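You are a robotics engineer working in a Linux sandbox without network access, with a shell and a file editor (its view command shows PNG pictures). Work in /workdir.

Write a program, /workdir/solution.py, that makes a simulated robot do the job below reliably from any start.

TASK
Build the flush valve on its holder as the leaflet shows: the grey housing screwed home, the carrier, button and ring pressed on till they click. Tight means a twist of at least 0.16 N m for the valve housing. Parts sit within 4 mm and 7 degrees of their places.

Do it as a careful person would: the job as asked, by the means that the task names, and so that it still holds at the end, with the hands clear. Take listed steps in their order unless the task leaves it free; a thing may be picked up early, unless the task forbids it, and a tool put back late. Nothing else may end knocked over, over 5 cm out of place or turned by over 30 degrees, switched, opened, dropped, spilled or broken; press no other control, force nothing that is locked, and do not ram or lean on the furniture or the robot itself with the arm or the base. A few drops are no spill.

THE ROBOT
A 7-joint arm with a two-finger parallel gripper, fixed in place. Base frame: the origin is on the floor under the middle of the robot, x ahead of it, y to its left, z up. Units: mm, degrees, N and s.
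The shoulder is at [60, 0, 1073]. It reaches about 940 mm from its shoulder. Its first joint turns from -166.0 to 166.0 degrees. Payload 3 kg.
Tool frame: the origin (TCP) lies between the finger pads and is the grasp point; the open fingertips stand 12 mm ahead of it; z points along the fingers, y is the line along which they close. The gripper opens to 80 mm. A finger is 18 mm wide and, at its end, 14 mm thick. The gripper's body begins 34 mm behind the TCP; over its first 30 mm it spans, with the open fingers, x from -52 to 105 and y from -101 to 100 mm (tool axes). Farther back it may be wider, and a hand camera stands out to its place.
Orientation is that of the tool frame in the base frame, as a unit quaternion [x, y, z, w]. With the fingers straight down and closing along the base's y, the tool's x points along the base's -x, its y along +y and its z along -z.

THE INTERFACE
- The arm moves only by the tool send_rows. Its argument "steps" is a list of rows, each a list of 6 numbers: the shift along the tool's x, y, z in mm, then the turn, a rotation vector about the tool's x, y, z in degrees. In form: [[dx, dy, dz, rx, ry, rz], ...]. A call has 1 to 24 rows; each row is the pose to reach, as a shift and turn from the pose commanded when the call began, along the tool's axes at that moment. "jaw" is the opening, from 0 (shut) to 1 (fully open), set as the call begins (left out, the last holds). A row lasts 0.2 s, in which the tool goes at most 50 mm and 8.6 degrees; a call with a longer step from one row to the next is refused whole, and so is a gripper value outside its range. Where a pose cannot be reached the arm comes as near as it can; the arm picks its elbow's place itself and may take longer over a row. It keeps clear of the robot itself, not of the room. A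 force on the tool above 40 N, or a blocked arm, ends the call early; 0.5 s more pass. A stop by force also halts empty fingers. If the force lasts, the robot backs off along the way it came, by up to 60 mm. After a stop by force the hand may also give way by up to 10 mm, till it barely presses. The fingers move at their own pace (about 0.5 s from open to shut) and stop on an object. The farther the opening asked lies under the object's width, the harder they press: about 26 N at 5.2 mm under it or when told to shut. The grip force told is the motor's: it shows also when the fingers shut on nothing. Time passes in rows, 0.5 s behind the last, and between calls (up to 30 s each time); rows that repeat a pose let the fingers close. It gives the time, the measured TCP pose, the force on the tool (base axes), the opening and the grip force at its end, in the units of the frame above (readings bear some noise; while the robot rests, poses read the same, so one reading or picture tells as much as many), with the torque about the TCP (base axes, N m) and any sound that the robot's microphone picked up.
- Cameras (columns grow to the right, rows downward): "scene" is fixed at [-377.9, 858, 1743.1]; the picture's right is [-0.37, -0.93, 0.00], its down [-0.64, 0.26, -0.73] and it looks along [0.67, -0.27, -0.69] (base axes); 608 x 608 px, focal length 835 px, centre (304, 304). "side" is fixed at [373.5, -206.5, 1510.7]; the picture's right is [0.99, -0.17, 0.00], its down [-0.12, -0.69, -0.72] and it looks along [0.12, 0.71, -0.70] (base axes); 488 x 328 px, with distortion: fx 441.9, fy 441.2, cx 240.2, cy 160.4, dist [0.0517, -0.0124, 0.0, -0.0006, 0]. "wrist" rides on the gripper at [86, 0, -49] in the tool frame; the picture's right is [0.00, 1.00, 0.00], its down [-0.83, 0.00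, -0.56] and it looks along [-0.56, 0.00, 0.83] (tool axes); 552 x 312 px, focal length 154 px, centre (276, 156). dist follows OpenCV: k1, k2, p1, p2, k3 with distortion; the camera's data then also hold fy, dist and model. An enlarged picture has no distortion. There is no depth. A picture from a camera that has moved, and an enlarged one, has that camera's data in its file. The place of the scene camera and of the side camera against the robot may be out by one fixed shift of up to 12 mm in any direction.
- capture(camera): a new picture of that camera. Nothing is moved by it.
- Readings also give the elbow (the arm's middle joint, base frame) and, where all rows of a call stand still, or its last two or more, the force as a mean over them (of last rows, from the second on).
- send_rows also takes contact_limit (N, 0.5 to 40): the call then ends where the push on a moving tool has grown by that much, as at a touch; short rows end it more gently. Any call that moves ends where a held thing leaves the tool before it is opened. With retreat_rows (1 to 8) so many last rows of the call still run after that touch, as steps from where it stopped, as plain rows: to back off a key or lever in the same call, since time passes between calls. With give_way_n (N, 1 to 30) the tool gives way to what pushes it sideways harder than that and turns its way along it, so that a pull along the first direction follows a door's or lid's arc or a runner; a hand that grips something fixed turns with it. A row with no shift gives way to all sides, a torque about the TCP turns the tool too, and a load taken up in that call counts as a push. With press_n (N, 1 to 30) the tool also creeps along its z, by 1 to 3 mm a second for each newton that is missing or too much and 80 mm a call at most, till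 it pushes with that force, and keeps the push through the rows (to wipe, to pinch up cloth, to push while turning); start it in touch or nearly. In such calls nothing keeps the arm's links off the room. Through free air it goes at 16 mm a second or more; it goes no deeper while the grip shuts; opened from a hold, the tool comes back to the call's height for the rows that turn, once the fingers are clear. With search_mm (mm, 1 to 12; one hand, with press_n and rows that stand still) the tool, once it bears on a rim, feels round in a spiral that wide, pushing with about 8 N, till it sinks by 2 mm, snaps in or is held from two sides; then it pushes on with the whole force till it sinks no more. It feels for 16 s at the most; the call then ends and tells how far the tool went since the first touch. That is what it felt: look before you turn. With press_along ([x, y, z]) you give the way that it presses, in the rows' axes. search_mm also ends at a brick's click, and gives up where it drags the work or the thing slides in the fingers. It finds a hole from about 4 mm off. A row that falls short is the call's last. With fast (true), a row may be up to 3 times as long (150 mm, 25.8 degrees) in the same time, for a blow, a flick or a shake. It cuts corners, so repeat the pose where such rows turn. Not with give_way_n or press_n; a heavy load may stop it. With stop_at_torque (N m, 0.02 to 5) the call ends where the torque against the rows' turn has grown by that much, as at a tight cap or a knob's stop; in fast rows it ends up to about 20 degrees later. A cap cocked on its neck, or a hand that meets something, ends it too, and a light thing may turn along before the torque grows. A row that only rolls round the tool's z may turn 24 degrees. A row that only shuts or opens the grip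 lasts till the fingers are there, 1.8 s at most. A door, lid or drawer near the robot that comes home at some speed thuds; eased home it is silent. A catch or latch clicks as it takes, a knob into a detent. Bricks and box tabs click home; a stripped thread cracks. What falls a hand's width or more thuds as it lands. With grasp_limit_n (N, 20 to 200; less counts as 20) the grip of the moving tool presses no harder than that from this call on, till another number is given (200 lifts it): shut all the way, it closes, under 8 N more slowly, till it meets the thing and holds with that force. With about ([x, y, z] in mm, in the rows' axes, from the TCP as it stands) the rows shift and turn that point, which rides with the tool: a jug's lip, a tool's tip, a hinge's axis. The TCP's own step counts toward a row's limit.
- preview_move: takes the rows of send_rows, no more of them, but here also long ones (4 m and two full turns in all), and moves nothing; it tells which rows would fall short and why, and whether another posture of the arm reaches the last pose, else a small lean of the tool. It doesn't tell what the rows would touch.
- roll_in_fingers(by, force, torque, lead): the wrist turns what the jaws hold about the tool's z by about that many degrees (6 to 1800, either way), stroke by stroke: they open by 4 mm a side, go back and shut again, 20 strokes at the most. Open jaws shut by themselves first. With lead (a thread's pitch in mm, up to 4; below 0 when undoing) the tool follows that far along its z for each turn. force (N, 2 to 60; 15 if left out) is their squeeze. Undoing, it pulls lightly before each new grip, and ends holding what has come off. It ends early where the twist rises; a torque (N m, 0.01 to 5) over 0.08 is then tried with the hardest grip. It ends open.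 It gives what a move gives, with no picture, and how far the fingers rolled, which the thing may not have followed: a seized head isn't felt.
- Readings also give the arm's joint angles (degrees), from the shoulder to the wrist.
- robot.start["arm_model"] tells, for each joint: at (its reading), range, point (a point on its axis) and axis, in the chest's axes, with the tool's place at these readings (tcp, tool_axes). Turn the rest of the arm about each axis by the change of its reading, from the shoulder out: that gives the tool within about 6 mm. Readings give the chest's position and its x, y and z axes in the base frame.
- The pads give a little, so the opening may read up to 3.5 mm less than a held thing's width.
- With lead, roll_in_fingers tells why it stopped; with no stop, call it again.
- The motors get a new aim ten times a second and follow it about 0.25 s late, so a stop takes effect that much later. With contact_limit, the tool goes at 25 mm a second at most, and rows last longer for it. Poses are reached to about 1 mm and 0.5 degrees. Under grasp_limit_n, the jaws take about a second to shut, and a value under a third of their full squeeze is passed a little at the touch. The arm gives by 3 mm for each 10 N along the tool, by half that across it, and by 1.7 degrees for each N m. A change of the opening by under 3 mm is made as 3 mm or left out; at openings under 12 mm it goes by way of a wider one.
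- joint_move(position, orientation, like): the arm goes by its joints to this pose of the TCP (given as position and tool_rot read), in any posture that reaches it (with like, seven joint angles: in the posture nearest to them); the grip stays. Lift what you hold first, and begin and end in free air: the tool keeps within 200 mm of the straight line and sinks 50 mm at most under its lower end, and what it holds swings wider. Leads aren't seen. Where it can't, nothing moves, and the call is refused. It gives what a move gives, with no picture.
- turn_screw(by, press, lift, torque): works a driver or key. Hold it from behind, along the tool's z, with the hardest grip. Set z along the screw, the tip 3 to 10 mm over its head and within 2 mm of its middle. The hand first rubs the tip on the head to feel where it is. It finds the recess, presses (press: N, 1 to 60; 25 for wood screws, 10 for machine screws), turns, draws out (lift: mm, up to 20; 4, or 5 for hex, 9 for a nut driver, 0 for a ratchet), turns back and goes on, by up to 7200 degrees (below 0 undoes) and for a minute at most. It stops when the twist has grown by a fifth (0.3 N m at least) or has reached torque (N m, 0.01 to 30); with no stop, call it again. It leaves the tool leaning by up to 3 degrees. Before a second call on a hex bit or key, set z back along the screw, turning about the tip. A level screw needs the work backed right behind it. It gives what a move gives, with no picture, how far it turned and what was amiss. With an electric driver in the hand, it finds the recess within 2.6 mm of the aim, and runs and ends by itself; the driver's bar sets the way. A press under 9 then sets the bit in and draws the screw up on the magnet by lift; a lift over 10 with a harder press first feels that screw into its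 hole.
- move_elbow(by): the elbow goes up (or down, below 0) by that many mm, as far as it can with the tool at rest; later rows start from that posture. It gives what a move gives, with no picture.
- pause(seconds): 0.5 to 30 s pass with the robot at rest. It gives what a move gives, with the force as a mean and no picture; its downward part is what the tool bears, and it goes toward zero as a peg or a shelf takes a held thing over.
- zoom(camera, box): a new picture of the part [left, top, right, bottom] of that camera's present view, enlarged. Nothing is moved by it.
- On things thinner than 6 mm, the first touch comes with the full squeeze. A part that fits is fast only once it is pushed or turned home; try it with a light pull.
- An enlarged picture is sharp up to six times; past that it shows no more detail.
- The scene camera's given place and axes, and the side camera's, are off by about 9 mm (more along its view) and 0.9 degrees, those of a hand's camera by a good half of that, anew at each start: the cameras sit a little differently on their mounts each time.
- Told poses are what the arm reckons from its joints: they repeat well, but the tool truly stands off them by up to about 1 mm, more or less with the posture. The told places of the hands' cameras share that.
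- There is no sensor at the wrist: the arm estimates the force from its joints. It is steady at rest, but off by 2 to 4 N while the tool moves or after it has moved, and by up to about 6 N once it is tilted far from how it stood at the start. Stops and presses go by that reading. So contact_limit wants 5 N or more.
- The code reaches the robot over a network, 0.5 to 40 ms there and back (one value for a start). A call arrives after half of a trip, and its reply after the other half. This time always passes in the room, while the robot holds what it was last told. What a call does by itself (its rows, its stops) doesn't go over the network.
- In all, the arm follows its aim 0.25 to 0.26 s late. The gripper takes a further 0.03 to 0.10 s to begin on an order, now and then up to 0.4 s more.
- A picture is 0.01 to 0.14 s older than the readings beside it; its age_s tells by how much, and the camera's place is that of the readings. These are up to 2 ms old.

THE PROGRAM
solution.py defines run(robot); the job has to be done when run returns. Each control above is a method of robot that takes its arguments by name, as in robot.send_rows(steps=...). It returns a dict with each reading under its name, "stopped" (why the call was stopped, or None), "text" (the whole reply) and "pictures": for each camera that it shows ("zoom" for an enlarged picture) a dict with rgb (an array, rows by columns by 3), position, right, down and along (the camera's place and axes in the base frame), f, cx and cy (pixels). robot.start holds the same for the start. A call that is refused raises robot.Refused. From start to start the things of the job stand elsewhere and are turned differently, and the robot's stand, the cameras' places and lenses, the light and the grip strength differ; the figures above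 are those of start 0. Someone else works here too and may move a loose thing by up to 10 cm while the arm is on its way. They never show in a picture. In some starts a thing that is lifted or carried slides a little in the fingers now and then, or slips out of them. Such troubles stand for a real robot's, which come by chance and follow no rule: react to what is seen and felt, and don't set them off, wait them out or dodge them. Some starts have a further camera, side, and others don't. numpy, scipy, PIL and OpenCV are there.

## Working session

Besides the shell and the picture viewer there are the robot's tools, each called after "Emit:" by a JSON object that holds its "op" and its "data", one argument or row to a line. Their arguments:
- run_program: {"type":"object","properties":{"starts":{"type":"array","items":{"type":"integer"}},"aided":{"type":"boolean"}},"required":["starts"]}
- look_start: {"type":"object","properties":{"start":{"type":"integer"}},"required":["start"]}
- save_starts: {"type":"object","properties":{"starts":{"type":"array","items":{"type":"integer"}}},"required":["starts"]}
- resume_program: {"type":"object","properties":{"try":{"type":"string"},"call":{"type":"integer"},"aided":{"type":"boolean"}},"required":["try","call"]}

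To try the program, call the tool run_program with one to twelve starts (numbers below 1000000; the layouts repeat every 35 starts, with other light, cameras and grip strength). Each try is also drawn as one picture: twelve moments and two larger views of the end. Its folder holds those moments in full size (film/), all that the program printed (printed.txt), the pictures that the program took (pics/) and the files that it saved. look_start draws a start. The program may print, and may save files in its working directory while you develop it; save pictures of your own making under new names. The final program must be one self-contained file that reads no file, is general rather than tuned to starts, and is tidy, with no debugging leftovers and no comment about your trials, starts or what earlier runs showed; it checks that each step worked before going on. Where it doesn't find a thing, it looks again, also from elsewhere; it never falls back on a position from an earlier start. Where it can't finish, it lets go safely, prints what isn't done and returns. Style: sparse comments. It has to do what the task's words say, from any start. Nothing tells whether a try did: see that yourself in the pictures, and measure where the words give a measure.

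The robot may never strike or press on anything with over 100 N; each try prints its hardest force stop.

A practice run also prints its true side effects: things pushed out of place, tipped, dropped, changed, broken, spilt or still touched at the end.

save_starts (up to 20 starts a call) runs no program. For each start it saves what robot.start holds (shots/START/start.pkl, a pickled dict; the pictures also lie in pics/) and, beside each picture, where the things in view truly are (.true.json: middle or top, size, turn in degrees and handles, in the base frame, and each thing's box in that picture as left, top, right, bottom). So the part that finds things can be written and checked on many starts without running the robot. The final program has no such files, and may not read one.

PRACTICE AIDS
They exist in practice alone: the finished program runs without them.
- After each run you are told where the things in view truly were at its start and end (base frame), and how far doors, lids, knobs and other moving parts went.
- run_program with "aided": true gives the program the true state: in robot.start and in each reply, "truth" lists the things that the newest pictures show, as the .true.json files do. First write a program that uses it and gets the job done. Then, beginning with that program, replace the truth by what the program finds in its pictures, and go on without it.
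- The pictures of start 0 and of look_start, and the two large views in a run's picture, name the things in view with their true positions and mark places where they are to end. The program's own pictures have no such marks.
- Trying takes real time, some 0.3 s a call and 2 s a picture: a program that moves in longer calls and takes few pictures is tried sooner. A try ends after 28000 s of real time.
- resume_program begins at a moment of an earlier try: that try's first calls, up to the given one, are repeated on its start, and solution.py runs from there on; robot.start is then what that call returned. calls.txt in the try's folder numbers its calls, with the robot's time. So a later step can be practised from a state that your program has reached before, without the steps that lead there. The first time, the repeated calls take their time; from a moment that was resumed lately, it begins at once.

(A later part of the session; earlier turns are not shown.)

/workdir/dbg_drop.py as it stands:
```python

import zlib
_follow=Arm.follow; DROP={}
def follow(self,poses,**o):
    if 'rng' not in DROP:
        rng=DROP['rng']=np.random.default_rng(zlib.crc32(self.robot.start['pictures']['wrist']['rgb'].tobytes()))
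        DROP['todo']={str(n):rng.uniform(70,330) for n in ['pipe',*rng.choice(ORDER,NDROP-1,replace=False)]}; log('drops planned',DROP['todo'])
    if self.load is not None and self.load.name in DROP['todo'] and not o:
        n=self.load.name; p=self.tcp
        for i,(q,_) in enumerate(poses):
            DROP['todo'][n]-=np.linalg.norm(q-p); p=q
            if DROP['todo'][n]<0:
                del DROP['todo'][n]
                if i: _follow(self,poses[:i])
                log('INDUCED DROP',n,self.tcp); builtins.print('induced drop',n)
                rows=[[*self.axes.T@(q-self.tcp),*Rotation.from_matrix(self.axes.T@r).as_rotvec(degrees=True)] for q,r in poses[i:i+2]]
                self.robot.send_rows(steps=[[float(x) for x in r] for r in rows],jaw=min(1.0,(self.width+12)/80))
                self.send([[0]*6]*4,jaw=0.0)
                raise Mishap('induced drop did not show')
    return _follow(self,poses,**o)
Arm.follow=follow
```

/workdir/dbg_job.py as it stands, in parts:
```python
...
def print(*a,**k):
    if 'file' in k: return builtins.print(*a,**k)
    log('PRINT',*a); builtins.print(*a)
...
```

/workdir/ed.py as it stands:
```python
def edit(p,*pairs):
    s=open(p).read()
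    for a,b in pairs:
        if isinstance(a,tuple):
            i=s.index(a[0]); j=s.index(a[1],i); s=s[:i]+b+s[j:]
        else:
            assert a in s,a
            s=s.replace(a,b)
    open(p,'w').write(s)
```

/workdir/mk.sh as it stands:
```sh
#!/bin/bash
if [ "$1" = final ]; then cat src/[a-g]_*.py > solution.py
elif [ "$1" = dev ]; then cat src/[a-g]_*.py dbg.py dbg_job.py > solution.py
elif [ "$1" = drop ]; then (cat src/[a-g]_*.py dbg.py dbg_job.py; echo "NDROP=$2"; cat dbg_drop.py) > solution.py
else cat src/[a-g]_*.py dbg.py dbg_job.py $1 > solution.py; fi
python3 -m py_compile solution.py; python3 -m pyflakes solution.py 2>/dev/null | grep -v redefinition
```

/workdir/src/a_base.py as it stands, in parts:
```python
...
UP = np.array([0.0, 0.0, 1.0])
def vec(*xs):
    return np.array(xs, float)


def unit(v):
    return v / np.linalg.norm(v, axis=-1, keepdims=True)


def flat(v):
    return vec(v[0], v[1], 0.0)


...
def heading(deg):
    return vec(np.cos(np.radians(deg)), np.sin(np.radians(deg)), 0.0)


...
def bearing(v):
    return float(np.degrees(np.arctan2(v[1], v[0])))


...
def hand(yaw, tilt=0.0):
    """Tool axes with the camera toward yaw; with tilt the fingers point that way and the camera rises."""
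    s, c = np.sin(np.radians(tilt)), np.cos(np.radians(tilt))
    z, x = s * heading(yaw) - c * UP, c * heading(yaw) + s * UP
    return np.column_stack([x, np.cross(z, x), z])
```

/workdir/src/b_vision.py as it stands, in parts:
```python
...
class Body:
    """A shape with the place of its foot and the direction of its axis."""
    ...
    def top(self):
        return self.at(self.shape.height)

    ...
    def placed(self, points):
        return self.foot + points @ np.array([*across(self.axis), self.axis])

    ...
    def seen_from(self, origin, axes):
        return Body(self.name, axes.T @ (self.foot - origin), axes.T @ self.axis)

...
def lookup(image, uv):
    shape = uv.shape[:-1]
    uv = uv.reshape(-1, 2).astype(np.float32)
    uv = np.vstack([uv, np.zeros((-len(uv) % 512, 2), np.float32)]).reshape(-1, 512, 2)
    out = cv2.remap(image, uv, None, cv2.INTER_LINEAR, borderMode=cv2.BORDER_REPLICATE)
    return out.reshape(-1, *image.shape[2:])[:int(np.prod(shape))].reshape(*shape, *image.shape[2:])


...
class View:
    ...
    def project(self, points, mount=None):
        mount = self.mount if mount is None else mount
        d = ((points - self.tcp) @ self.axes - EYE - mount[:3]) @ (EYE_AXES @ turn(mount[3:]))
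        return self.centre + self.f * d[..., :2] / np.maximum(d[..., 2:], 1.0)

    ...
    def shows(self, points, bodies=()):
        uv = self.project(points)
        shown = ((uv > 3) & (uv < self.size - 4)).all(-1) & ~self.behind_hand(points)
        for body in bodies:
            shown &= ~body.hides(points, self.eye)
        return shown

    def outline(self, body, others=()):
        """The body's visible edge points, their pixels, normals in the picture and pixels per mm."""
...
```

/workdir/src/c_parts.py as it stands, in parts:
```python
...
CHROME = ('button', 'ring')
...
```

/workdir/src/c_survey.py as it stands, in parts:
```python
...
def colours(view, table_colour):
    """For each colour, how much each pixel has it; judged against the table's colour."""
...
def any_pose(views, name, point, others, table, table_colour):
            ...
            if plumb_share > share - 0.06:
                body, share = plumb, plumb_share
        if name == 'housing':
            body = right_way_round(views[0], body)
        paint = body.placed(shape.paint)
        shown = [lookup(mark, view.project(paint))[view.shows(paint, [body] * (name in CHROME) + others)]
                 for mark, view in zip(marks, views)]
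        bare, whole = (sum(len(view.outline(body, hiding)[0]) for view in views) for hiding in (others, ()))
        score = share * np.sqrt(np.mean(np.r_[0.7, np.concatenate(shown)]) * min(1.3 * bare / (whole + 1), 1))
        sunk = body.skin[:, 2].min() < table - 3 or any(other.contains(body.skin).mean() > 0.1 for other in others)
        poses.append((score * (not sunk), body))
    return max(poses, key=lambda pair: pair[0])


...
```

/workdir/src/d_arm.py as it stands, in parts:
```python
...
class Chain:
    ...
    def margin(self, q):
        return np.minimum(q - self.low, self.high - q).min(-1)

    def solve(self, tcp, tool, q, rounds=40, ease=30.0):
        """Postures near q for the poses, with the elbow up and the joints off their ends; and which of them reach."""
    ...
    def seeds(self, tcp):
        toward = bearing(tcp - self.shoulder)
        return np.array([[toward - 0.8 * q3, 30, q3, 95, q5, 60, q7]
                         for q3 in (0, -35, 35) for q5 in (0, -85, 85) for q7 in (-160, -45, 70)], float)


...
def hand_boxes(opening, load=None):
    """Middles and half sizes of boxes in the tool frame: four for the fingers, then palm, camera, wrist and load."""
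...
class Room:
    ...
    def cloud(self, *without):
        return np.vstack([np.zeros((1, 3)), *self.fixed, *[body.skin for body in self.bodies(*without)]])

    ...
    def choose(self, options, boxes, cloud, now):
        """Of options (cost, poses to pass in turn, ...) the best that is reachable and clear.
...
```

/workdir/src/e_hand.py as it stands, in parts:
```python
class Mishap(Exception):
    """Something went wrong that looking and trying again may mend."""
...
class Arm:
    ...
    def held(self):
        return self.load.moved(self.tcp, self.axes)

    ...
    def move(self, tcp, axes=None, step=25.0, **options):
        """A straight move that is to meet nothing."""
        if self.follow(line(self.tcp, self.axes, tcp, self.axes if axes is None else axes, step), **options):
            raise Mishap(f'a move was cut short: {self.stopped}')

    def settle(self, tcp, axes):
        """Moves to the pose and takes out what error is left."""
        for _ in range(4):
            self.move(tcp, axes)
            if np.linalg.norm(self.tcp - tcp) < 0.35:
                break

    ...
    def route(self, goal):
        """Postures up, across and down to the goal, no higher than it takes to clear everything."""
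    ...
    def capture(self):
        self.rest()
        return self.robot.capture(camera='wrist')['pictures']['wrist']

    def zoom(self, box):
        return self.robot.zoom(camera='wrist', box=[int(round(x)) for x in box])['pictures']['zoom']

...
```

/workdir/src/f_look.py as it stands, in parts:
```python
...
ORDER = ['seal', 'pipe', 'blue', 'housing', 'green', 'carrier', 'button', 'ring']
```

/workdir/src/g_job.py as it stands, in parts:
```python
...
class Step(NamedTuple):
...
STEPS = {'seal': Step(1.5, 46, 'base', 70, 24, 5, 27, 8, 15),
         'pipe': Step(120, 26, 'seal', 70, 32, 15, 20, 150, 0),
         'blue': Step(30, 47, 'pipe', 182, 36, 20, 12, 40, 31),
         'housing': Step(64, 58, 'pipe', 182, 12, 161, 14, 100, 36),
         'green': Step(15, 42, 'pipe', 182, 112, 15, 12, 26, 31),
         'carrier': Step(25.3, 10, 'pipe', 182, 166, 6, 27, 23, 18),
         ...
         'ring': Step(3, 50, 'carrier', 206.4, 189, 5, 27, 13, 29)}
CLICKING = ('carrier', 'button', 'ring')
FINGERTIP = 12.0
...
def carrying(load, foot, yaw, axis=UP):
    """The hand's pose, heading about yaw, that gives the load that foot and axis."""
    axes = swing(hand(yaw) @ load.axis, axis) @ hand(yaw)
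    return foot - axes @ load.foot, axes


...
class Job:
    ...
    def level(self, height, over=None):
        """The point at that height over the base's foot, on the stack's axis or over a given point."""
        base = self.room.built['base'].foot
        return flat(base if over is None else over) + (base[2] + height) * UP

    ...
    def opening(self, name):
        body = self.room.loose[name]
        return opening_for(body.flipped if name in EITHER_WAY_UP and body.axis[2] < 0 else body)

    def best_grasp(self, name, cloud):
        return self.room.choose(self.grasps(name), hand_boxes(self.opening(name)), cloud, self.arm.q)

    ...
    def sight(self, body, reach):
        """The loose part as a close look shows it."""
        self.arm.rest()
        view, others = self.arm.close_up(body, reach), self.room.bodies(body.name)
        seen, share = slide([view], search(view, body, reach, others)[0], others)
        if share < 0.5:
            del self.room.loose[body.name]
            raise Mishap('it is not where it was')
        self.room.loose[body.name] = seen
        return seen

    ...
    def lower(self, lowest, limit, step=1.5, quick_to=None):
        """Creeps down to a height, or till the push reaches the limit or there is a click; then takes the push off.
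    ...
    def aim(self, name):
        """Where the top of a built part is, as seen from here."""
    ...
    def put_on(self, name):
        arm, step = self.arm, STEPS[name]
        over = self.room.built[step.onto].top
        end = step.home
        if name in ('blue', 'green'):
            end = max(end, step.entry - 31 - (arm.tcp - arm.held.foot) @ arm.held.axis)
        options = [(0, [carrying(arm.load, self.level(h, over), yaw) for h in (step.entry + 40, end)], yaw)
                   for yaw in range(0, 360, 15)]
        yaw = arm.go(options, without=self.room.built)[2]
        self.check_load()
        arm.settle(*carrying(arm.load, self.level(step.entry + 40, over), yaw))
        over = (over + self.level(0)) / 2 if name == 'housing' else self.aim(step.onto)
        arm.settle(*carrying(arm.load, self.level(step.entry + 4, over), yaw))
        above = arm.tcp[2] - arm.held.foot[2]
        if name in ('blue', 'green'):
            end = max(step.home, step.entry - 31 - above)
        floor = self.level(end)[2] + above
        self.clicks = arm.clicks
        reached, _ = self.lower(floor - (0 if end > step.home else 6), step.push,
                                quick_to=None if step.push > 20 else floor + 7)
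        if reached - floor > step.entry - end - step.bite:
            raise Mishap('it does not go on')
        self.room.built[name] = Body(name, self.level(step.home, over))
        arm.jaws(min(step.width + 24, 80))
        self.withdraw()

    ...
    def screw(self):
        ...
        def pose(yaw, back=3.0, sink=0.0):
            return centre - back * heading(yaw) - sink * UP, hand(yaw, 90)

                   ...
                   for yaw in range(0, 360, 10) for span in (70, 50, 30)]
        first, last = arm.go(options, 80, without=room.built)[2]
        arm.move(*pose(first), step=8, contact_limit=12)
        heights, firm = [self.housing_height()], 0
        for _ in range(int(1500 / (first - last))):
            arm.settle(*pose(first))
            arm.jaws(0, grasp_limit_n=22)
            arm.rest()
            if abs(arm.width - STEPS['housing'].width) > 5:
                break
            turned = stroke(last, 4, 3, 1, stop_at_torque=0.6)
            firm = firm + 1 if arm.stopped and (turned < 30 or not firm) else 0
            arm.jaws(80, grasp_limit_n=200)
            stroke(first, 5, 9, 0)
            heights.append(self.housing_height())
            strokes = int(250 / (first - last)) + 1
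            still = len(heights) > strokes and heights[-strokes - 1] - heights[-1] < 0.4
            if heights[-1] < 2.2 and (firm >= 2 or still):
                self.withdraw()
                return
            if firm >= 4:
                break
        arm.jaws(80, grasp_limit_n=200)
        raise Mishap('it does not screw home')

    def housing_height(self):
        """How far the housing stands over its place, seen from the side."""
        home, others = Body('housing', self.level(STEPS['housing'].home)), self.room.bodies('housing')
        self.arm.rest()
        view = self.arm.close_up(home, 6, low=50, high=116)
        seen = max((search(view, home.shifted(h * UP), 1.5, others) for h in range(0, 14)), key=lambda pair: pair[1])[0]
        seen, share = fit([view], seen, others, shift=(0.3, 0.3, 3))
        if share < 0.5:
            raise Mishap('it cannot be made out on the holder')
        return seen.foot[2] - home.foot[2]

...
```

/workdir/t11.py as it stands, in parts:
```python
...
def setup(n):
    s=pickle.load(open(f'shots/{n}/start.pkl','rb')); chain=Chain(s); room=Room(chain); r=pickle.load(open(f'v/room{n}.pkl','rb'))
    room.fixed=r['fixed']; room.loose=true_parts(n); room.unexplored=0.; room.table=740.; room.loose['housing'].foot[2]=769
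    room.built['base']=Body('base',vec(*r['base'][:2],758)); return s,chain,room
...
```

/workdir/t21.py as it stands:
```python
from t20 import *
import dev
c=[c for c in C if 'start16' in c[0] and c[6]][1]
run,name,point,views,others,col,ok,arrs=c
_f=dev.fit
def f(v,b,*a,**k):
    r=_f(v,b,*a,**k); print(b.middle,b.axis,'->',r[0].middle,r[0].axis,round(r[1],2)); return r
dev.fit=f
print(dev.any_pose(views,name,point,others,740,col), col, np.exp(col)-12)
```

```bash
cd /workdir && cat >> t21.py <<'E'
ax=unit(vec(.69,.72,.01)); body=Body(name,vec(305.48,453.46,751.31)-8.7*ax,ax); paint=body.placed(body.shape.paint)
for v in views:
    m=colours(v,col)['green']; print(lookup(m,v.project(paint)),v.shows(paint,[body]+others),lookup(v.rgb,v.project(paint))[:2],len(v.outline(body,others)[0]),len(v.outline(body)[0]))
E
python3 t21.py | tail -6
```

```text
[0.36 0.18 0.23 0.29 0.31 0.23 0.09 0.21] [ True  True  True  True  True  True  True  True] [[49 54 34]
 [52 56 36]] 123 123
[0. 0. 0. 0. 0. 0. 0. 0.] [False False False False False False False False] [[114 103 100]
 [101  91  89]] 138 138
[0. 0. 0. 0. 0. 0. 0. 0.] [False False False False False False False False] [[121 112 109]
 [127 118 114]] 137 137
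```

```bash
cd /workdir && python3 - <<'E'
from ed import edit
edit('/workdir/src/c_survey.py',
("""        score = share * np.sqrt(np.mean(np.r_[0.7, np.concatenate(shown)]) * min(1.3 * bare / (whole + 1), 1))
""","""        painted = np.mean(np.r_[0.7, np.concatenate(shown)])
        score = share ** 2 * (3 + painted) / 4 if name in CHROME else share * np.sqrt(painted)
        score *= np.sqrt(min(1.3 * bare / (whole + 1), 1))
"""))
E
cat > t19.py <<'E'
from t11 import *
from multiprocessing import Pool
def one(n):
    s,chain,room0=setup(n)
    class R: start=dict(s,stopped=None); Refused=Exception
    job=Job(R); arm=job.arm; room=job.room
    room.__dict__.update({k:v for k,v in room0.__dict__.items() if k!='chain'})
    out=[]; worst=[0,0,99,99]
    def trav(goal,tag):
        try: legs=arm.route(goal)
        except Mishap as m: out.append(tag+' NOROUTE'); arm.q=goal; return
        P=np.vstack(legs); worst[:]=[max(worst[0],np.abs(P[:,2]).max()),max(worst[1],P[:,1].max()),min(worst[2],chain.margin(P).min()),min(worst[3],P[:,5].min())]
        if np.abs(P[:,2]).max()>45 or chain.margin(goal[None])[0]<10: out.append(f'{tag} q={goal.round().astype(int).tolist()} maxq3 {np.abs(P[:,2]).max():.0f}')
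        arm.q=goal
    for name in ORDER:
        arm.load=None; arm.width=job.opening(name)
        ch=job.best_grasp(name,room.cloud(name))
        if ch is None: out.append(name+' no grasp')
        else: trav(ch[1],name)
        body=room.loose.pop(name); step=STEPS[name]
        if ch is not None and ch[0][3]:
            g=ch[0][1][1]; arm.q=chain.solve((g[0]+40*UP)[None],g[1][None],arm.q)[0][0]
            arm.load=body.seen_from(*g); arm.width=step.width
            end=step.home if name not in('blue','green') else max(step.home,step.entry-31-(g[0]-body.foot)[2])
            opts=[(0,[carrying(arm.load,job.level(h),y) for h in (step.entry+40,end)],y) for y in range(0,360,15)]
            c=room.choose(opts,hand_boxes(arm.width),room.cloud(*room.built),arm.q)
            if c is None: out.append(name+' no put')
            else: trav(c[1],'put '+name)
        elif ch is not None: out.append(name+' indirect')
        room.built[name]=Body(name,job.level(step.home))
        if name=='housing':
            centre=job.level(90); pose=lambda y,b=3:(centre-b*heading(y),hand(y,90))
            opts=[((70-sp)/4,[pose(y,70)]+[pose(y-k*sp/2) for k in range(3)],(y,y-sp)) for y in range(0,360,10) for sp in (70,50,30)]
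            arm.load=None; arm.width=80
            c=room.choose(opts,hand_boxes(80),room.cloud(*room.built),arm.q)
            if c is None: out.append('no screw')
            else:
                trav(c[1],'screw')
                if c[0][0]: out.append(f'span {c[0][2]}')
        arm.q=chain.solve((job.level(240))[None],hand(bearing(job.level(0))+180)[None],chain.seeds(job.level(0))[1])[0][0] if name!='housing' else arm.q
    return f'{n}: worst {np.round(worst)} '+'; '.join(out)
if __name__=='__main__':
    with Pool(2) as P:
        for r in P.imap(one,range(20)): print(r,flush=True)
E
OMP_NUM_THREADS=1 timeout 570 python3 t19.py
```

```text
0: worst [ 3. 69. 18. 21.] green indirect
1: worst [ 1. 63. 27. 23.] housing indirect
2: worst [37. 67. 16. 16.] green indirect
3: worst [14. 61.  3. 29.] span (10, -40); carrier indirect; button no grasp
4: worst [13. 63. 15. 16.] blue indirect
5: worst [ 5. 68. 25. 29.] housing indirect; button indirect
6: worst [ 0. 69. 23. 22.] pipe indirect; button indirect
7: worst [ 3. 70. 14.  5.] green indirect; button indirect; ring indirect
8: worst [20. 64.  4. 15.] housing q=[18, 62, -20, 59, 20, 62, 110] maxq3 20
9: worst [ 4. 69.  9. 13.] button indirect
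10: worst [18. 61.  7. 13.] 
11: worst [ 0. 61. 19. 18.] 
12: worst [ 2. 67. 25. 25.] pipe indirect; housing indirect; span (130, 80); green no grasp
13: worst [45. 74. 11. 17.] seal q=[81, 33, 0, 117, 0, 31, 75] maxq3 45; button indirect
14: worst [32. 61. 17. 17.] 
15: worst [ 0. 65. 34. 28.] span (130, 80); ring indirect
16: worst [ 8. 67. 14. 15.] blue indirect
17: worst [19. 53.  7. 10.] 
18: worst [25. 70. 11. 21.] seal indirect
19: worst [12. 46.  9. 14.] button indirect
```

```bash
cd /workdir && grep -E "housing|lower|  ! |inspect (pipe|blue)" runs/025_start19/log.txt | grep -v housing_height | awk '/inspect pipe/{f=1} f' | cut -c1-330 | head -32; grep -h "check_load housing" runs/02[345]*/log.txt | grep -E "\[-7[0-9]\." | cut -d' ' -f6- | cut -c1-70 | paste - - | head -30
```

```text
[393s 290r #343] inspect pipe -0.48960905143542277 0.97 [-0.4  -0.33 32.  ]
[437s 326r #381] lower 873.2:1 872.2:-0 870.1:1 869.0:0 867.5:1 drift [0.2 0.1] F [0.02 0.65 0.71]
[442s 329r #385] inspect blue 0.5156644819870735 0.98 [ 0.22 -0.   36.  ]
[451s 333r #393] sight housing [480.29 174.61 769.85] moved [-0.44 -0.79  0.  ] 0.88
[457s 336r #397] sight housing [480.56 174.45 769.86] moved [ 0.27 -0.16  0.  ] 0.86
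[465s 340r #406] check_load housing [-76.1   -0.09  -1.76] [57.3  -0.06  0.2 ] 0.96 w 57.7
[465s 340r #406] grasp housing direct True w 57.7 ff 29.1 tilt 7 [  32.2   19.   -10.9  138.6   -1.2   28.4 -124. ]
[476s 349r #413] check_load housing [-75.9   -0.06  -1.76] [57.3  -0.07  0.16] 1.0 w 57.7
[499s 372r #424]    ! send_rows [334.9, 473.5, 874.4] [78.6, 33.5, 2.8, 127.0, -99.1, 88.7, -19.4] stopped in row 5: the force on the tool changed by as much as was asked; the commanded pose now lies on the row's line, as far alo {}
[506s 390r #430] lower 798.5:1 798.3:8 798.0:10 797.5:13 797.2:16 797.1:11 drift [0.2 0.6] F [ 0.66 -0.71 10.82]
[506s 390r #430] PRINT housing: it does not go on
[514s 410r #435] check_load housing [-75.64  -0.67  -4.5 ] [57.26  0.36  2.11] 0.82 w 57.7
[534s 448r #446]    ! send_rows [333.7, 474.1, 911.2] [78.6, 28.7, 3.2, 128.9, -98.6, 89.5, -22.7] stopped in row 10: the force on the tool changed by as much as was asked; the commanded pose now lies on the row's line, as far al {}
[556s 492r #466] lower 834.9:-3 833.2:-1 831.7:-2 830.1:-1 828.7:-1 827.3:-2 825.7:-2 824.5:-1 822.6:-1 821.4:-1 820.0:-1 818.7:-1 816.2:-1 815.0:-1 813.7:-1 813.6:3 813.5:6 812.9:11 812.6:14 812.5:6 drift [-0.2 -0.1] F [-0.56  1.99  6.28]
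[556s 492r #466] PRINT housing: it does not go on
[574s 513r #475] check_load housing [-75.77  -1.14  -3.57] [57.27  0.57  1.79] 0.96 w 57.5
[589s 526r #490] lower 776.6:-1 775.5:-1 774.2:0 774.2:0 772.6:-1 771.5:-1 770.8:0 770.7:2 770.5:5 770.7:0 drift [ 0.4 -0.6] F [ 1.99 -0.62  0.49]
[592s 527r #492] search_table [] {'housing': ([620.0, 155.0, 769.0], [-0.5, -0.9, 0.0])}
[596s 530r #498] sight housing [625.33 151.93 769.41] moved [ 5.56 -2.73  0.  ] 0.67
[601s 533r #502] sight housing [626.6  151.47 769.41] moved [ 1.27 -0.45  0.  ] 0.66
[609s 539r #510] check_load housing [-75.58   1.37  -1.24] [57.29 -1.27 -0.22] 0.99 w 58.2
[609s 539r #510] grasp housing direct True w 58.2 ff 28.7 tilt 0 [ 19.4  28.3  -5.8 123.    5.   28.7 -49. ]
[620s 550r #516] check_load housing [-75.06   0.05  -4.41] [57.29 -0.12  1.07] 1.0 w 58.0
[651s 583r #533] lower 776.7:1 775.0:0 775.0:4 775.0:10 775.0:13 775.0:19 775.0:10 drift [ 0.9 -0.4] F [ 3.79 -2.87 10.08]
[817s 708r #644]    ! send_rows [335.8, 472.2, 848.9] [24.2, 47.7, 14.5, 106.8, 66.0, 91.0, 28.2] stopped in row 5: the torque grew by the amount asked; the commanded pose is now the measured one {}
[827s 716r #652]    ! send_rows [332.9, 474.1, 850.0] [22.4, 44.6, 16.2, 113.2, 72.8, 85.6, 25.5] stopped in row 7: the torque grew by the amount asked; the commanded pose is now the measured one {}
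[849s 727r #663]    ! send_rows [389.6, 258.1, 835.7] [129.8, 81.4, -84.4, 144.6, 89.1, 81.0, 81.3]  {'out of reach, approached as far as the arm can': "row 10 (row 10: the arm would meet the robot's body; short by 32.0 mm and 1.0 degrees)"}
[868s 742r #679]    ! send_rows [373.8, 224.8, 984.0] [162.1, 34.8, -124.3, 152.7, 32.0, 53.7, 104.5]  {'out of reach, approached as far as the arm can': "row 9 (row 9: the arm would meet the robot's body; short by 8.0 mm and 0.0 degrees)"}
[869s 743r #680]    ! send_rows [373.8, 224.9, 984.0] [162.1, 34.8, -124.3, 152.7, 32.0, 53.7, 104.4]  {'out of reach, approached as far as the arm can': "row 1 (row 1: the arm would meet the robot's body; short by 44.0 mm and 1.0 degrees)"}
[903s 787r #704] lower 881.5:-1 879.7:-0 878.1:-0 876.7:1 874.7:1 drift [-0.4  0.4] F [ 1.99 -0.96  0.59]
[932s 806r #729]    ! send_rows [215.7, 461.9, 985.5] [73.1, -3.7, -1.8, 136.7, 0.2, 46.9, 84.3] stopped in row 3: the held thing left the tool; the commanded pose is now the measured one {'heard': 'thud'}
[1014s 896r #803]    ! send_rows [332.6, 474.0, 962.5] [68.0, 7.5, -8.0, 126.6, 1.5, 45.2, -166.2]  {'heard': 'snap'}
[-76.22   0.49  -1.77] [57.29 -0.53  0.96] 0.94 w 57.9	[-75.68  -0.09  -1.4 ] [57.3  -0.08  0.68] 0.98 w 57.9
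[-75.58  -0.38   0.71] [57.3   0.14 -0.6 ] 0.99 w 57.9	[-75.62   0.05   0.91] [57.3  -0.1  -0.31] 0.99 w 57.9
[-75.09  -0.11   0.57] [57.3   0.02 -0.23] 0.94 w 57.9	[-75.69   0.15  -0.29] [57.3   0.04 -0.06] 0.96 w 57.7
[-75.54  -0.43  -0.8 ] [57.3   0.39  0.21] 0.98 w 57.7	[-76.3    0.39  -1.01] [57.3   0.02  0.09] 0.96 w 58.0
[-75.72   0.22   0.1 ] [57.3   0.15 -0.68] 1.0 w 58.0	[-76.07   0.15  -2.58] [57.29  0.17  1.22] 0.8 w 58.0
[-75.83  -0.94   0.07] [57.3   0.7  -0.18] 0.99 w 57.8	[-75.64  -0.92  -1.18] [57.29  0.7   0.83] 0.98 w 57.8
[-75.99  -0.12   0.77] [57.3  -0.07 -0.73] 0.94 w 57.7	[-76.37   0.03   0.36] [57.3  -0.16 -0.41] 0.89 w 57.4
[-75.53  -0.74  -0.98] [57.29  0.76  0.12] 0.98 w 58.0	[-75.51  -0.68  -1.05] [57.3   0.7   0.18] 1.0 w 58.0
[-76.21  -2.52   0.29] [57.26  1.96 -0.68] 1.0 w 58.2	[-75.52  -2.51  -1.48] [57.26  1.94  0.54] 1.0 w 58.2
[-75.56   0.74   0.24] [57.3  -0.57 -0.23] 1.0 w 57.9	[-75.27   0.71  -1.66] [57.28 -0.52  1.21] 1.0 w 57.8
[-76.52   0.24  -0.8 ] [57.3  -0.15 -0.28] 0.98 w 57.8	[-76.18   0.18  -0.69] [57.3  -0.15 -0.42] 0.99 w 57.8
[-76.63  -1.16  -1.02] [57.29  0.79  0.14] 0.99 w 58.0	[-75.65  -1.02   5.29] [57.3   0.68 -0.1 ] 0.98 w 57.9
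[-75.61  -1.26   5.01] [57.29  0.84  0.05] 0.97 w 57.9	[-76.1   -0.09  -1.76] [57.3  -0.06  0.2 ] 0.96 w 57.7
[-75.9   -0.06  -1.76] [57.3  -0.07  0.16] 1.0 w 57.7	[-75.64  -0.67  -4.5 ] [57.26  0.36  2.11] 0.82 w 57.7
[-75.77  -1.14  -3.57] [57.27  0.57  1.79] 0.96 w 57.5	[-75.58   1.37  -1.24] [57.29 -1.27 -0.22] 0.99 w 58.2
[-75.06   0.05  -4.41] [57.29 -0.12  1.07] 1.0 w 58.0	
```

```bash
cd /workdir && cat > solution.py <<'E'
def run(robot):
    print(robot.start['position'], robot.start['force'])
    r = robot.send_rows(steps=[[0]*6]*2, press_n=12, search_mm=3, press_along=[-1, 0, 0])
    print(r['text'][:700])
    r = robot.pause(seconds=0.5); print(r['position'], r['force'], r['tool_rot'], robot.start['tool_rot'])
E
```

```text
(no output)
```

Emit:
{"op": "resume_program", "data": {
  "try": "runs/025_start19",
  "call": 430,
  "aided": true
}}

```text
start 19: the program ran to its end; ended at 513 s after 2 calls; force stops 0; side effects: fv cage is still touched; picture: runs/026_start19/film.png
truly, at the start (base frame, mm): valve seal middle [204.0, 655.0, 744.0], turned -11.0 degrees; overflow pipe middle [-6.0, 746.0, 815.0], turned -175.0 degrees; large float middle [198.0, 414.0, 760.0], turned 144.0 degrees; small float middle [367.0, 261.0, 753.0], turned -89.0 degrees; valve housing middle [480.0, 175.0, 769.0], turned 57.0 degrees; button carrier middle [179.0, 517.0, 757.0], turned -133.0 degrees; half flush button middle [458.0, 419.0, 749.0], turned 67.0 degrees; full flush ring middle [538.0, 294.0, 746.0], turned 158.0 degrees
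truly, at the end (base frame, mm): valve seal middle [332.0, 474.0, 786.0], turned -42.0 degrees; overflow pipe middle [333.0, 474.0, 865.0], turned -54.0 degrees; large float middle [333.0, 474.0, 814.0], turned 118.0 degrees; small float middle [367.0, 261.0, 753.0], turned -89.0 degrees; valve housing middle [334.0, 473.0, 836.0], turned 95.0 degrees; button carrier middle [179.0, 517.0, 757.0], turned -133.0 degrees; half flush button middle [458.0, 419.0, 749.0], turned 67.0 degrees; full flush ring middle [538.0, 294.0, 746.0], turned 158.0 degrees; flush valve leaflet middle [614.0, 645.0, 873.0], turned -58.0 degrees
[334.6, 474.1, 873.1] [0.7, -0.8, 11.0]
t: 512.2
position: [335.6, 473.9, 862.3]
tool_rot: [0.698, 0.003, 0.716, 0.016]
force: [2.1, 2.1, -0.7]
mean force: [1.01, 0.66, 6.04]
wrist_torque: [0.05, -0.03, -0.37]
width: 57.7
finger_force: 28.4
joint angles: [78.9, 36.5, 2.8, 124.9, -98.3, 90.5, -20.2]
elbow: [105.1, 249.9, 1277.9]
joints allow a turn about the tool's z of: [140.0, -180.0]
the tool went since the first touch: [1.0, -0.2, -10.7]
chest position: [-0.0, -0.2, 1073.2]
chest axes: [[1.0, 0.0, 0.0], [0.0, 1.0, 0.0], [0.0, 0.0, 1.0]]
stopped in row 2: it sank and bears again, or is held from two sides; the commanded pose is now the measured one
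[335.6, 474.0, 862.3] [2.3, 2.1, -1.2] [0.698, 0.002, 0.716, 0.017] [0.703, -0.002, 0.711, -0.004]
```

```bash
cd /workdir && grep explore runs/025_start19/log.txt | cut -c1-100; sed -n 411,431p runs/025_start19/calls.txt | tr '\n' ';'; cat > solution.py <<'E'
def run(robot):
    for k in range(2):
        r = robot.capture(camera='wrist')
        print(r['position'], r['tool_rot'])
        for t in r['truth']:
            if any(w in t['name'] for w in ('housing', 'pipe', 'large')): print(t)
        if k == 0:
            robot.send_rows(steps=[[5*i,0,0,0,0,0] for i in range(1,9)]); robot.pause(seconds=0.5)
    robot.zoom(camera='wrist', box=[138,20,414,176])
    robot.zoom(camera='wrist', box=[138,120,414,276])
E
```

```text
[82s 65r #74] explore mount [ 1.1  -1.15 -2.63 -0.02 -0.01  0.61] base [332.85 473.57 758.85] {'blue
411 475.4 s joint_move;412 476.4 s pause;413 476.4 s zoom;414 477.3 s send_rows;415 478.0 s send_rows;416 478.7 s send_rows;417 479.4 s send_rows;418 480.3 s send_rows;419 481.0 s send_rows;420 482.0 s pause;421 487.3 s send_rows;422 492.6 s send_rows;423 497.9 s send_rows;424 499.4 s send_rows;425 500.5 s send_rows;426 501.6 s send_rows;427 502.7 s send_rows;428 503.8 s send_rows;429 504.9 s send_rows;430 506.1 s send_rows;431 507.1 s pause;
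```

Emit:
{"op": "resume_program", "data": {
  "try": "runs/025_start19",
  "call": 430,
  "aided": true
}}

```text
start 19: the program crashed; ended at 506 s after 1 calls; force stops 0; side effects: fv cage is still touched; picture: runs/027_start19/film.png
truly, at the start (base frame, mm): valve seal middle [204.0, 655.0, 744.0], turned -11.0 degrees; overflow pipe middle [-6.0, 746.0, 815.0], turned -175.0 degrees; large float middle [198.0, 414.0, 760.0], turned 144.0 degrees; small float middle [367.0, 261.0, 753.0], turned -89.0 degrees; valve housing middle [480.0, 175.0, 769.0], turned 57.0 degrees; button carrier middle [179.0, 517.0, 757.0], turned -133.0 degrees; half flush button middle [458.0, 419.0, 749.0], turned 67.0 degrees; full flush ring middle [538.0, 294.0, 746.0], turned 158.0 degrees
truly, at the end (base frame, mm): overflow pipe middle [333.0, 474.0, 865.0], turned -53.0 degrees; large float middle [333.0, 474.0, 814.0], turned 118.0 degrees; small float middle [367.0, 261.0, 753.0], turned -89.0 degrees; valve housing middle [333.0, 474.0, 846.0], turned 97.0 degrees; button carrier middle [179.0, 517.0, 757.0], turned -133.0 degrees; half flush button middle [458.0, 419.0, 749.0], turned 67.0 degrees; full flush ring middle [538.0, 294.0, 746.0], turned 158.0 degrees; flush valve leaflet middle [614.0, 645.0, 873.0], turned -58.0 degrees
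Traceback (most recent call last):
  File "solution.py", line 4, in run
    print(r['position'], r['tool_rot'])
          ~^^^^^^^^^^^^
KeyError: 'position'
```

```bash
cd /workdir && cat > solution.py <<'E'
def run(robot):
    for k in range(2):
        r = robot.pause(seconds=0.5)
        print(r['position'], r['tool_rot'])
        r = robot.capture(camera='wrist')
        for t in r['truth']:
            if any(w in t['name'] for w in ('housing', 'pipe', 'large')): print({a:b for a,b in t.items() if a not in ('box','size')})
        robot.zoom(camera='wrist', box=[138,20,414,176])
        if k == 0:
            robot.send_rows(steps=[[5*i,0,0,0,0,0] for i in range(1,3)])
E
```

```text
(no output)
```

Emit:
{"op": "resume_program", "data": {
  "try": "runs/025_start19",
  "call": 430,
  "aided": true
}}

```text
start 19: the program ran to its end; ended at 509 s after 7 calls; force stops 0; side effects: fv cage is still touched; picture: runs/028_start19/film.png
truly, at the start (base frame, mm): valve seal middle [204.0, 655.0, 744.0], turned -11.0 degrees; overflow pipe middle [-6.0, 746.0, 815.0], turned -175.0 degrees; large float middle [198.0, 414.0, 760.0], turned 144.0 degrees; small float middle [367.0, 261.0, 753.0], turned -89.0 degrees; valve housing middle [480.0, 175.0, 769.0], turned 57.0 degrees; button carrier middle [179.0, 517.0, 757.0], turned -133.0 degrees; half flush button middle [458.0, 419.0, 749.0], turned 67.0 degrees; full flush ring middle [538.0, 294.0, 746.0], turned 158.0 degrees
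truly, at the end (base frame, mm): overflow pipe middle [333.0, 474.0, 871.0], turned -53.0 degrees; large float middle [332.0, 474.0, 820.0], turned 119.0 degrees; small float middle [367.0, 261.0, 753.0], turned -89.0 degrees; valve housing middle [333.0, 473.0, 852.0], turned 97.0 degrees; button carrier middle [179.0, 517.0, 757.0], turned -133.0 degrees; half flush button middle [458.0, 419.0, 749.0], turned 67.0 degrees; full flush ring middle [538.0, 294.0, 746.0], turned 158.0 degrees; flush valve leaflet middle [614.0, 645.0, 873.0], turned -58.0 degrees
[334.6, 474.1, 873.0] [0.703, -0.002, 0.711, -0.003]
{'name': 'overflow pipe', 'centre': [333.0, 474.0, 865.0], 'yaw': -53.0, 'tilt': 0, 'foot_top_z': [790.0, 940.0]}
{'name': 'large float', 'centre': [333.0, 474.0, 814.0], 'yaw': 118.0, 'tilt': 0, 'foot_top_z': [794.0, 834.0]}
{'name': 'valve housing', 'centre': [333.0, 474.0, 846.0], 'yaw': 97.0, 'tilt': 2, 'foot_top_z': [795.0, 897.0]}
[335.0, 473.3, 878.8] [0.704, 0.001, 0.71, 0.0]
{'name': 'overflow pipe', 'centre': [333.0, 474.0, 871.0], 'yaw': -53.0, 'tilt': 1, 'foot_top_z': [795.0, 946.0]}
{'name': 'large float', 'centre': [332.0, 474.0, 820.0], 'yaw': 119.0, 'tilt': 1, 'foot_top_z': [799.0, 840.0]}
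{'name': 'valve housing', 'centre': [333.0, 473.0, 852.0], 'yaw': 97.0, 'tilt': 2, 'foot_top_z': [801.0, 903.0]}
```

```bash
cd /workdir && python3 - <<'E'
from ed import edit
edit('src/g_job.py',
("'housing': Step(64, 58, 'pipe', 182, 12, 161, 14, 100, 36)","'housing': Step(64, 58, 'pipe', 182, 12, 112, 4, 100, 36)"),
(("        over = (over + self.level(0)) / 2 if name","        if reached - floor"),'''        over = (over + self.level(0)) / 2 if name == 'housing' else self.aim(step.onto)
        arm.settle(*carrying(arm.load, self.level(step.entry + 4, over), yaw))
        if name == 'housing':
            over_float = carrying(arm.load, self.level(0, over) + (self.room.built['blue'].top[2] - self.level(0)[2] + 4) * UP, yaw)
            arm.move(*over_float, step=2, contact_limit=9)
            arm.settle(*over_float)
        above = arm.tcp[2] - arm.held.foot[2]
        if name in FLOATS:
            end = max(step.home, step.entry - 31 - above)
        floor = self.level(end)[2] + above
        self.clicks = arm.clicks
        reached, _ = self.lower(floor - (0 if end > step.home else 6), step.push,
                                quick_to=floor + 7 if name in ('pipe', *FLOATS) else None)
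'''),
("over_float = carrying(arm.load, self.level(0, over) + (self.room.built['blue'].top[2] - self.level(0)[2] + 4) * UP, yaw)",
 "over_float = carrying(arm.load, flat(over) + (self.room.built['blue'].top[2] + 4) * UP, yaw)"),
("        if name in ('blue', 'green'):\n","        if name in FLOATS:\n"),
("CLICKING = (","FLOATS = ('blue', 'green')\nCLICKING = ("),
("""            if abs(arm.width - STEPS['housing'].width) > 5:
                break
""","""            if abs(arm.width - STEPS['housing'].width) > 5:
                del room.built['housing']
                break
"""),
("""        if share < 0.5:
            raise Mishap('it cannot be made out on the holder')
        return seen.foot[2] - home.foot[2]
""","""        return seen.foot[2] - home.foot[2] if share > 0.5 else np.inf
"""),
('"""How far the housing stands over its place, seen from the side."""','"""How far the housing stands over its place, seen from the side; endless if it is not seen near it."""'),
("still = len(heights) > strokes and heights[-strokes - 1] - heights[-1] < 0.4","still = len(heights) > strokes and heights[-strokes - 1] < heights[-1] + 0.4"))
edit('dbg_drop.py',("['pipe',*rng.choice(ORDER,NDROP-1,replace=False)]","rng.choice(ORDER,NDROP,replace=False)"))
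E
./mk.sh dev; for s in 18 19; do grep -E "PRINT|locate|set_down|grasp pipe|check_load pipe|lower" runs/025_start$s/log.txt | cut -c1-200 | grep -B1 -A9 -m1 "pipe: the over"; done
```

```text
[332s 245r #287] grasp pipe direct True w 25.2 ff 42.1 tilt 0 [  37.6   34.2    3.7   93.7   -2.6   52.3 -133.8]
[338s 248r #290] PRINT overflow pipe: the overflow pipe slipped out of the fingers
[372s 273r #318] locate pipe [799.57 268.33 760.11] True (3, 0.81, array([799.03, 268.26, 756.12]), array([ 1.  ,  0.01, -0.06]))
[404s 288r #338] PRINT overflow pipe: the overflow pipe slipped out of the fingers
[444s 313r #370] locate pipe [801.81 267.69 760.11] True (3, 0.81, array([800.91, 267.81, 756.26]), array([ 1.  ,  0.02, -0.06]))
[476s 328r #390] check_load pipe [-108.62    0.19  -30.75] [54.29 -0.19 18.33] 1.0 w 24.4
[476s 328r #390] grasp pipe direct False w 24.4 ff 42.0 tilt 15 [  20.6   66.4   -1.7   57.5   -5.    41.9 -157.6]
[490s 339r #399] check_load pipe [-112.57    0.25  -17.02] [56.09 -0.2  11.73] 1.0 w 24.3
[499s 345r #408] lower 767.2:1 767.2:4 766.8:6 766.8:2 drift [ 0.2 -0.2] F [-0.67  0.07  2.19]
[502s 347r #410] set_down [ 655.1 -295.8  816.4]
[522s 357r #430] check_load pipe [-114.31   -0.38   -6.74] [57.18  0.11  3.66] 1.0 w 24.3
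[193s 158r #174] grasp pipe direct True w 26.0 ff 28.6 tilt 0 [90.1 46.4  7.2 72.5 -6.1 61.6 77.9]
[196s 160r #175] PRINT overflow pipe: the overflow pipe slipped out of the fingers
[220s 179r #200] locate pipe [ 84.35 611.32 761.85] True (3, 0.83, array([ 84.44, 612.32, 757.66]), array([-0.52, -0.85, -0.05]))
[250s 193r #220] check_load pipe [-113.92    0.48   -4.39] [57.25 -0.35  2.46] 0.93 w 24.6
[250s 193r #220] grasp pipe direct False w 24.6 ff 28.8 tilt 0 [ 88.9  31.2   0.5 120.3  -0.1  28.5  31. ]
[265s 205r #229] check_load pipe [-113.33   -0.07    4.31] [57.26 -0.08 -2.18] 0.88 w 24.6
[279s 214r #242] lower 747.7:-1 746.5:-0 745.7:-1 744.4:-1 743.7:-1 742.3:0 742.4:0 742.2:4 742.2:7 742.2:4 drift [ 0.1 -0.1] F [ 0.37 -0.45  4.42]
[282s 215r #244] set_down [641.1 173.4 856.3]
[302s 224r #263] PRINT overflow pipe: the overflow pipe slipped out of the fingers
[328s 244r #289] locate pipe [651.95 123.02 815.85] True (3, 0.74, array([652.17, 122.9 , 815.48]), array([0., 0., 1.]))
[354s 257r #310] check_load pipe [  0.71  -0.05 132.87] [ -0.07  -0.06 -57.3 ] 0.98 w 26.0
```

Emit:
{"op": "run_program", "data": {
  "starts": [16,17,19,4,3,47,49,45],
  "aided": true
}}

```text
start 16: the program ran to its end; ended at 1060 s after 896 calls; force stops 0; side effects: none; picture: runs/029_start16/film.png
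truly, at the start (base frame, mm): valve seal middle [466.0, 402.0, 744.0], turned 112.0 degrees; overflow pipe middle [370.0, 707.0, 815.0], turned 51.0 degrees; large float middle [251.0, 814.0, 760.0], turned 154.0 degrees; small float middle [652.0, 265.0, 753.0], turned -25.0 degrees; valve housing middle [543.0, 587.0, 769.0], turned -69.0 degrees; button carrier middle [253.0, 606.0, 757.0], turned 64.0 degrees; half flush button middle [271.0, 469.0, 749.0], turned 28.0 degrees; full flush ring middle [349.0, 335.0, 746.0], turned -83.0 degrees
truly, at the end (base frame, mm): valve seal middle [368.0, 510.0, 786.0], turned 126.0 degrees; overflow pipe middle [368.0, 509.0, 865.0], turned 61.0 degrees; large float middle [368.0, 509.0, 814.0], turned 165.0 degrees; small float middle [368.0, 509.0, 883.0], turned 11.0 degrees; valve housing middle [368.0, 509.0, 820.0], turned -120.0 degrees; button carrier middle [368.0, 509.0, 941.0], turned 37.0 degrees; half flush button middle [368.0, 509.0, 956.0], turned -49.0 degrees; full flush ring middle [368.0, 509.0, 954.0], turned -88.0 degrees
large float: the large float slipped out of the fingers
The flush valve is built.

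start 17: the program ran to its end; ended at 918 s after 769 calls; force stops 0; side effects: none; picture: runs/029_start17/film.png
truly, at the start (base frame, mm): valve seal middle [355.0, 252.0, 744.0], turned 22.0 degrees; overflow pipe middle [357.0, 568.0, 815.0], turned 38.0 degrees; large float middle [156.0, 585.0, 760.0], turned 45.0 degrees; small float middle [394.0, 623.0, 753.0], turned -118.0 degrees; valve housing middle [502.0, 499.0, 769.0], turned -158.0 degrees; button carrier middle [246.0, 538.0, 757.0], turned 88.0 degrees; half flush button middle [536.0, 324.0, 749.0], turned -58.0 degrees; full flush ring middle [653.0, 243.0, 746.0], turned 120.0 degrees
truly, at the end (base frame, mm): valve seal middle [368.0, 438.0, 786.0], turned 56.0 degrees; overflow pipe middle [368.0, 438.0, 865.0], turned 8.0 degrees; large float middle [367.0, 439.0, 814.0], turned -5.0 degrees; small float middle [368.0, 439.0, 883.0], turned -149.0 degrees; valve housing middle [368.0, 438.0, 820.0], turned -138.0 degrees; button carrier middle [368.0, 438.0, 941.0], turned 50.0 degrees; half flush button middle [368.0, 438.0, 956.0], turned -22.0 degrees; full flush ring middle [368.0, 438.0, 954.0], turned 173.0 degrees
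button: the button slipped out of the fingers
The flush valve is built.

start 19: the program ran to its end; ended at 4578 s after 3363 calls; force stops 0; side effects: fv head on the floor; picture: runs/029_start19/film.png
truly, at the start (base frame, mm): valve seal middle [204.0, 655.0, 744.0], turned -11.0 degrees; overflow pipe middle [-6.0, 746.0, 815.0], turned -175.0 degrees; large float middle [198.0, 414.0, 760.0], turned 144.0 degrees; small float middle [367.0, 261.0, 753.0], turned -89.0 degrees; valve housing middle [480.0, 175.0, 769.0], turned 57.0 degrees; button carrier middle [179.0, 517.0, 757.0], turned -133.0 degrees; half flush button middle [458.0, 419.0, 749.0], turned 67.0 degrees; full flush ring middle [538.0, 294.0, 746.0], turned 158.0 degrees
truly, at the end (base frame, mm): valve seal middle [333.0, 474.0, 786.0], turned -49.0 degrees; overflow pipe middle [332.0, 474.0, 865.0], turned 137.0 degrees; large float middle [332.0, 474.0, 814.0], turned 138.0 degrees; small float middle [332.0, 475.0, 883.0], turned -39.0 degrees; valve housing middle [332.0, 474.0, 820.0], turned 97.0 degrees; button carrier middle [-2608.0, 438.0, 17.0], turned 75.0 degrees; half flush button middle [650.0, 126.0, 749.0], turned 31.0 degrees; full flush ring middle [538.0, 294.0, 746.0], turned 158.0 degrees
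seal: the seal slipped out of the fingers
carrier: the carrier slipped out of the fingers
carrier: it is nowhere to be seen
carrier: it is nowhere to be seen
carrier: it is nowhere to be seen
carrier: it is nowhere to be seen
carrier: it is nowhere to be seen
carrier: it is nowhere to be seen
carrier: it is nowhere to be seen
carrier: it is nowhere to be seen
the carrier could not be fitted. Not done: carrier, button, ring

start 4: the program ran to its end; ended at 966 s after 818 calls; force stops 0; side effects: none; picture: runs/029_start4/film.png
truly, at the start (base frame, mm): valve seal middle [306.0, 707.0, 744.0], turned 142.0 degrees; overflow pipe middle [216.0, 651.0, 815.0], turned 82.0 degrees; large float middle [153.0, 837.0, 760.0], turned 168.0 degrees; small float middle [440.0, 588.0, 753.0], turned 91.0 degrees; valve housing middle [410.0, 267.0, 769.0], turned -5.0 degrees; button carrier middle [31.0, 707.0, 757.0], turned -15.0 degrees; half flush button middle [272.0, 397.0, 749.0], turned -159.0 degrees; full flush ring middle [464.0, 434.0, 746.0], turned 144.0 degrees
truly, at the end (base frame, mm): valve seal middle [297.0, 510.0, 786.0], turned 176.0 degrees; overflow pipe middle [297.0, 509.0, 865.0], turned 81.0 degrees; large float middle [298.0, 509.0, 814.0], turned -131.0 degrees; small float middle [297.0, 509.0, 883.0], turned 71.0 degrees; valve housing middle [297.0, 509.0, 820.0], turned -148.0 degrees; button carrier middle [297.0, 509.0, 941.0], turned -60.0 degrees; half flush button middle [297.0, 509.0, 956.0], turned 170.0 degrees; full flush ring middle [297.0, 509.0, 954.0], turned 144.0 degrees
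The flush valve is built.

start 3: the program ran to its end; ended at 998 s after 864 calls; force stops 0; side effects: none; picture: runs/029_start3/film.png
truly, at the start (base frame, mm): valve seal middle [684.0, 438.0, 744.0], turned -110.0 degrees; overflow pipe middle [479.0, 593.0, 815.0], turned -39.0 degrees; large float middle [419.0, 662.0, 760.0], turned -134.0 degrees; small float middle [607.0, 275.0, 753.0], turned -88.0 degrees; valve housing middle [444.0, 476.0, 769.0], turned -179.0 degrees; button carrier middle [491.0, 699.0, 757.0], turned -48.0 degrees; half flush button middle [667.0, 584.0, 749.0], turned -150.0 degrees; full flush ring middle [706.0, 336.0, 746.0], turned -155.0 degrees
truly, at the end (base frame, mm): valve seal middle [580.0, 510.0, 786.0], turned -101.0 degrees; overflow pipe middle [580.0, 509.0, 865.0], turned -34.0 degrees; large float middle [580.0, 508.0, 814.0], turned -154.0 degrees; small float middle [580.0, 510.0, 883.0], turned -69.0 degrees; valve housing middle [580.0, 509.0, 820.0], turned 73.0 degrees; button carrier middle [580.0, 509.0, 941.0], turned -62.0 degrees; half flush button middle [580.0, 509.0, 956.0], turned 160.0 degrees; full flush ring middle [580.0, 509.0, 954.0], turned -123.0 degrees
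The flush valve is built.

start 47: the program ran to its end; ended at 1161 s after 980 calls; force stops 0; side effects: none; picture: runs/029_start47/film.png
truly, at the start (base frame, mm): valve seal middle [421.0, 655.0, 744.0], turned 140.0 degrees; overflow pipe middle [544.0, 646.0, 815.0], turned -143.0 degrees; large float middle [447.0, 397.0, 760.0], turned -97.0 degrees; small float middle [620.0, 551.0, 753.0], turned -66.0 degrees; valve housing middle [766.0, 478.0, 769.0], turned 149.0 degrees; button carrier middle [326.0, 601.0, 757.0], turned -167.0 degrees; half flush button middle [511.0, 310.0, 749.0], turned -1.0 degrees; full flush ring middle [646.0, 289.0, 746.0], turned -59.0 degrees
truly, at the end (base frame, mm): valve seal middle [545.0, 474.0, 786.0], turned 131.0 degrees; overflow pipe middle [545.0, 474.0, 865.0], turned -119.0 degrees; large float middle [544.0, 474.0, 814.0], turned -65.0 degrees; small float middle [545.0, 474.0, 883.0], turned -36.0 degrees; valve housing middle [544.0, 474.0, 820.0], turned 62.0 degrees; button carrier middle [545.0, 474.0, 941.0], turned -173.0 degrees; half flush button middle [545.0, 474.0, 956.0], turned 39.0 degrees; full flush ring middle [545.0, 474.0, 954.0], turned -25.0 degrees
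seal: the seal slipped out of the fingers
overflow pipe: the overflow pipe slipped out of the fingers
The flush valve is built.

start 49: the program ran to its end; ended at 915 s after 771 calls; force stops 0; side effects: none; picture: runs/029_start49/film.png
truly, at the start (base frame, mm): valve seal middle [232.0, 558.0, 744.0], turned -19.0 degrees; overflow pipe middle [473.0, 343.0, 815.0], turned 46.0 degrees; large float middle [273.0, 474.0, 760.0], turned 145.0 degrees; small float middle [546.0, 130.0, 753.0], turned -17.0 degrees; valve housing middle [709.0, 368.0, 769.0], turned 114.0 degrees; button carrier middle [373.0, 633.0, 757.0], turned 52.0 degrees; half flush button middle [573.0, 297.0, 749.0], turned 71.0 degrees; full flush ring middle [450.0, 251.0, 746.0], turned 61.0 degrees
truly, at the end (base frame, mm): valve seal middle [403.0, 474.0, 786.0], turned -46.0 degrees; overflow pipe middle [403.0, 474.0, 865.0], turned 49.0 degrees; large float middle [402.0, 474.0, 814.0], turned 110.0 degrees; small float middle [403.0, 474.0, 883.0], turned -16.0 degrees; valve housing middle [403.0, 474.0, 820.0], turned 91.0 degrees; button carrier middle [403.0, 474.0, 941.0], turned 76.0 degrees; half flush button middle [403.0, 474.0, 956.0], turned 117.0 degrees; full flush ring middle [403.0, 474.0, 954.0], turned 104.0 degrees
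carrier: it is not where it was
The flush valve is built.

start 45: the program ran to its end; ended at 838 s after 692 calls; force stops 0; side effects: none; picture: runs/029_start45/film.png
truly, at the start (base frame, mm): valve seal middle [27.0, 613.0, 744.0], turned -10.0 degrees; overflow pipe middle [187.0, 474.0, 815.0], turned 171.0 degrees; large float middle [340.0, 726.0, 760.0], turned 166.0 degrees; small float middle [284.0, 326.0, 753.0], turned 45.0 degrees; valve housing middle [462.0, 328.0, 769.0], turned 17.0 degrees; button carrier middle [252.0, 693.0, 757.0], turned 4.0 degrees; half flush button middle [634.0, 350.0, 749.0], turned 118.0 degrees; full flush ring middle [495.0, 568.0, 746.0], turned 163.0 degrees
truly, at the end (base frame, mm): valve seal middle [297.0, 510.0, 786.0], turned -73.0 degrees; overflow pipe middle [297.0, 509.0, 865.0], turned 156.0 degrees; large float middle [296.0, 508.0, 814.0], turned 142.0 degrees; small float middle [297.0, 509.0, 883.0], turned 110.0 degrees; valve housing middle [297.0, 509.0, 820.0], turned 99.0 degrees; button carrier middle [297.0, 509.0, 941.0], turned 18.0 degrees; half flush button middle [297.0, 509.0, 956.0], turned 177.0 degrees; full flush ring middle [297.0, 509.0, 954.0], turned -144.0 degrees
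The flush valve is built.
```

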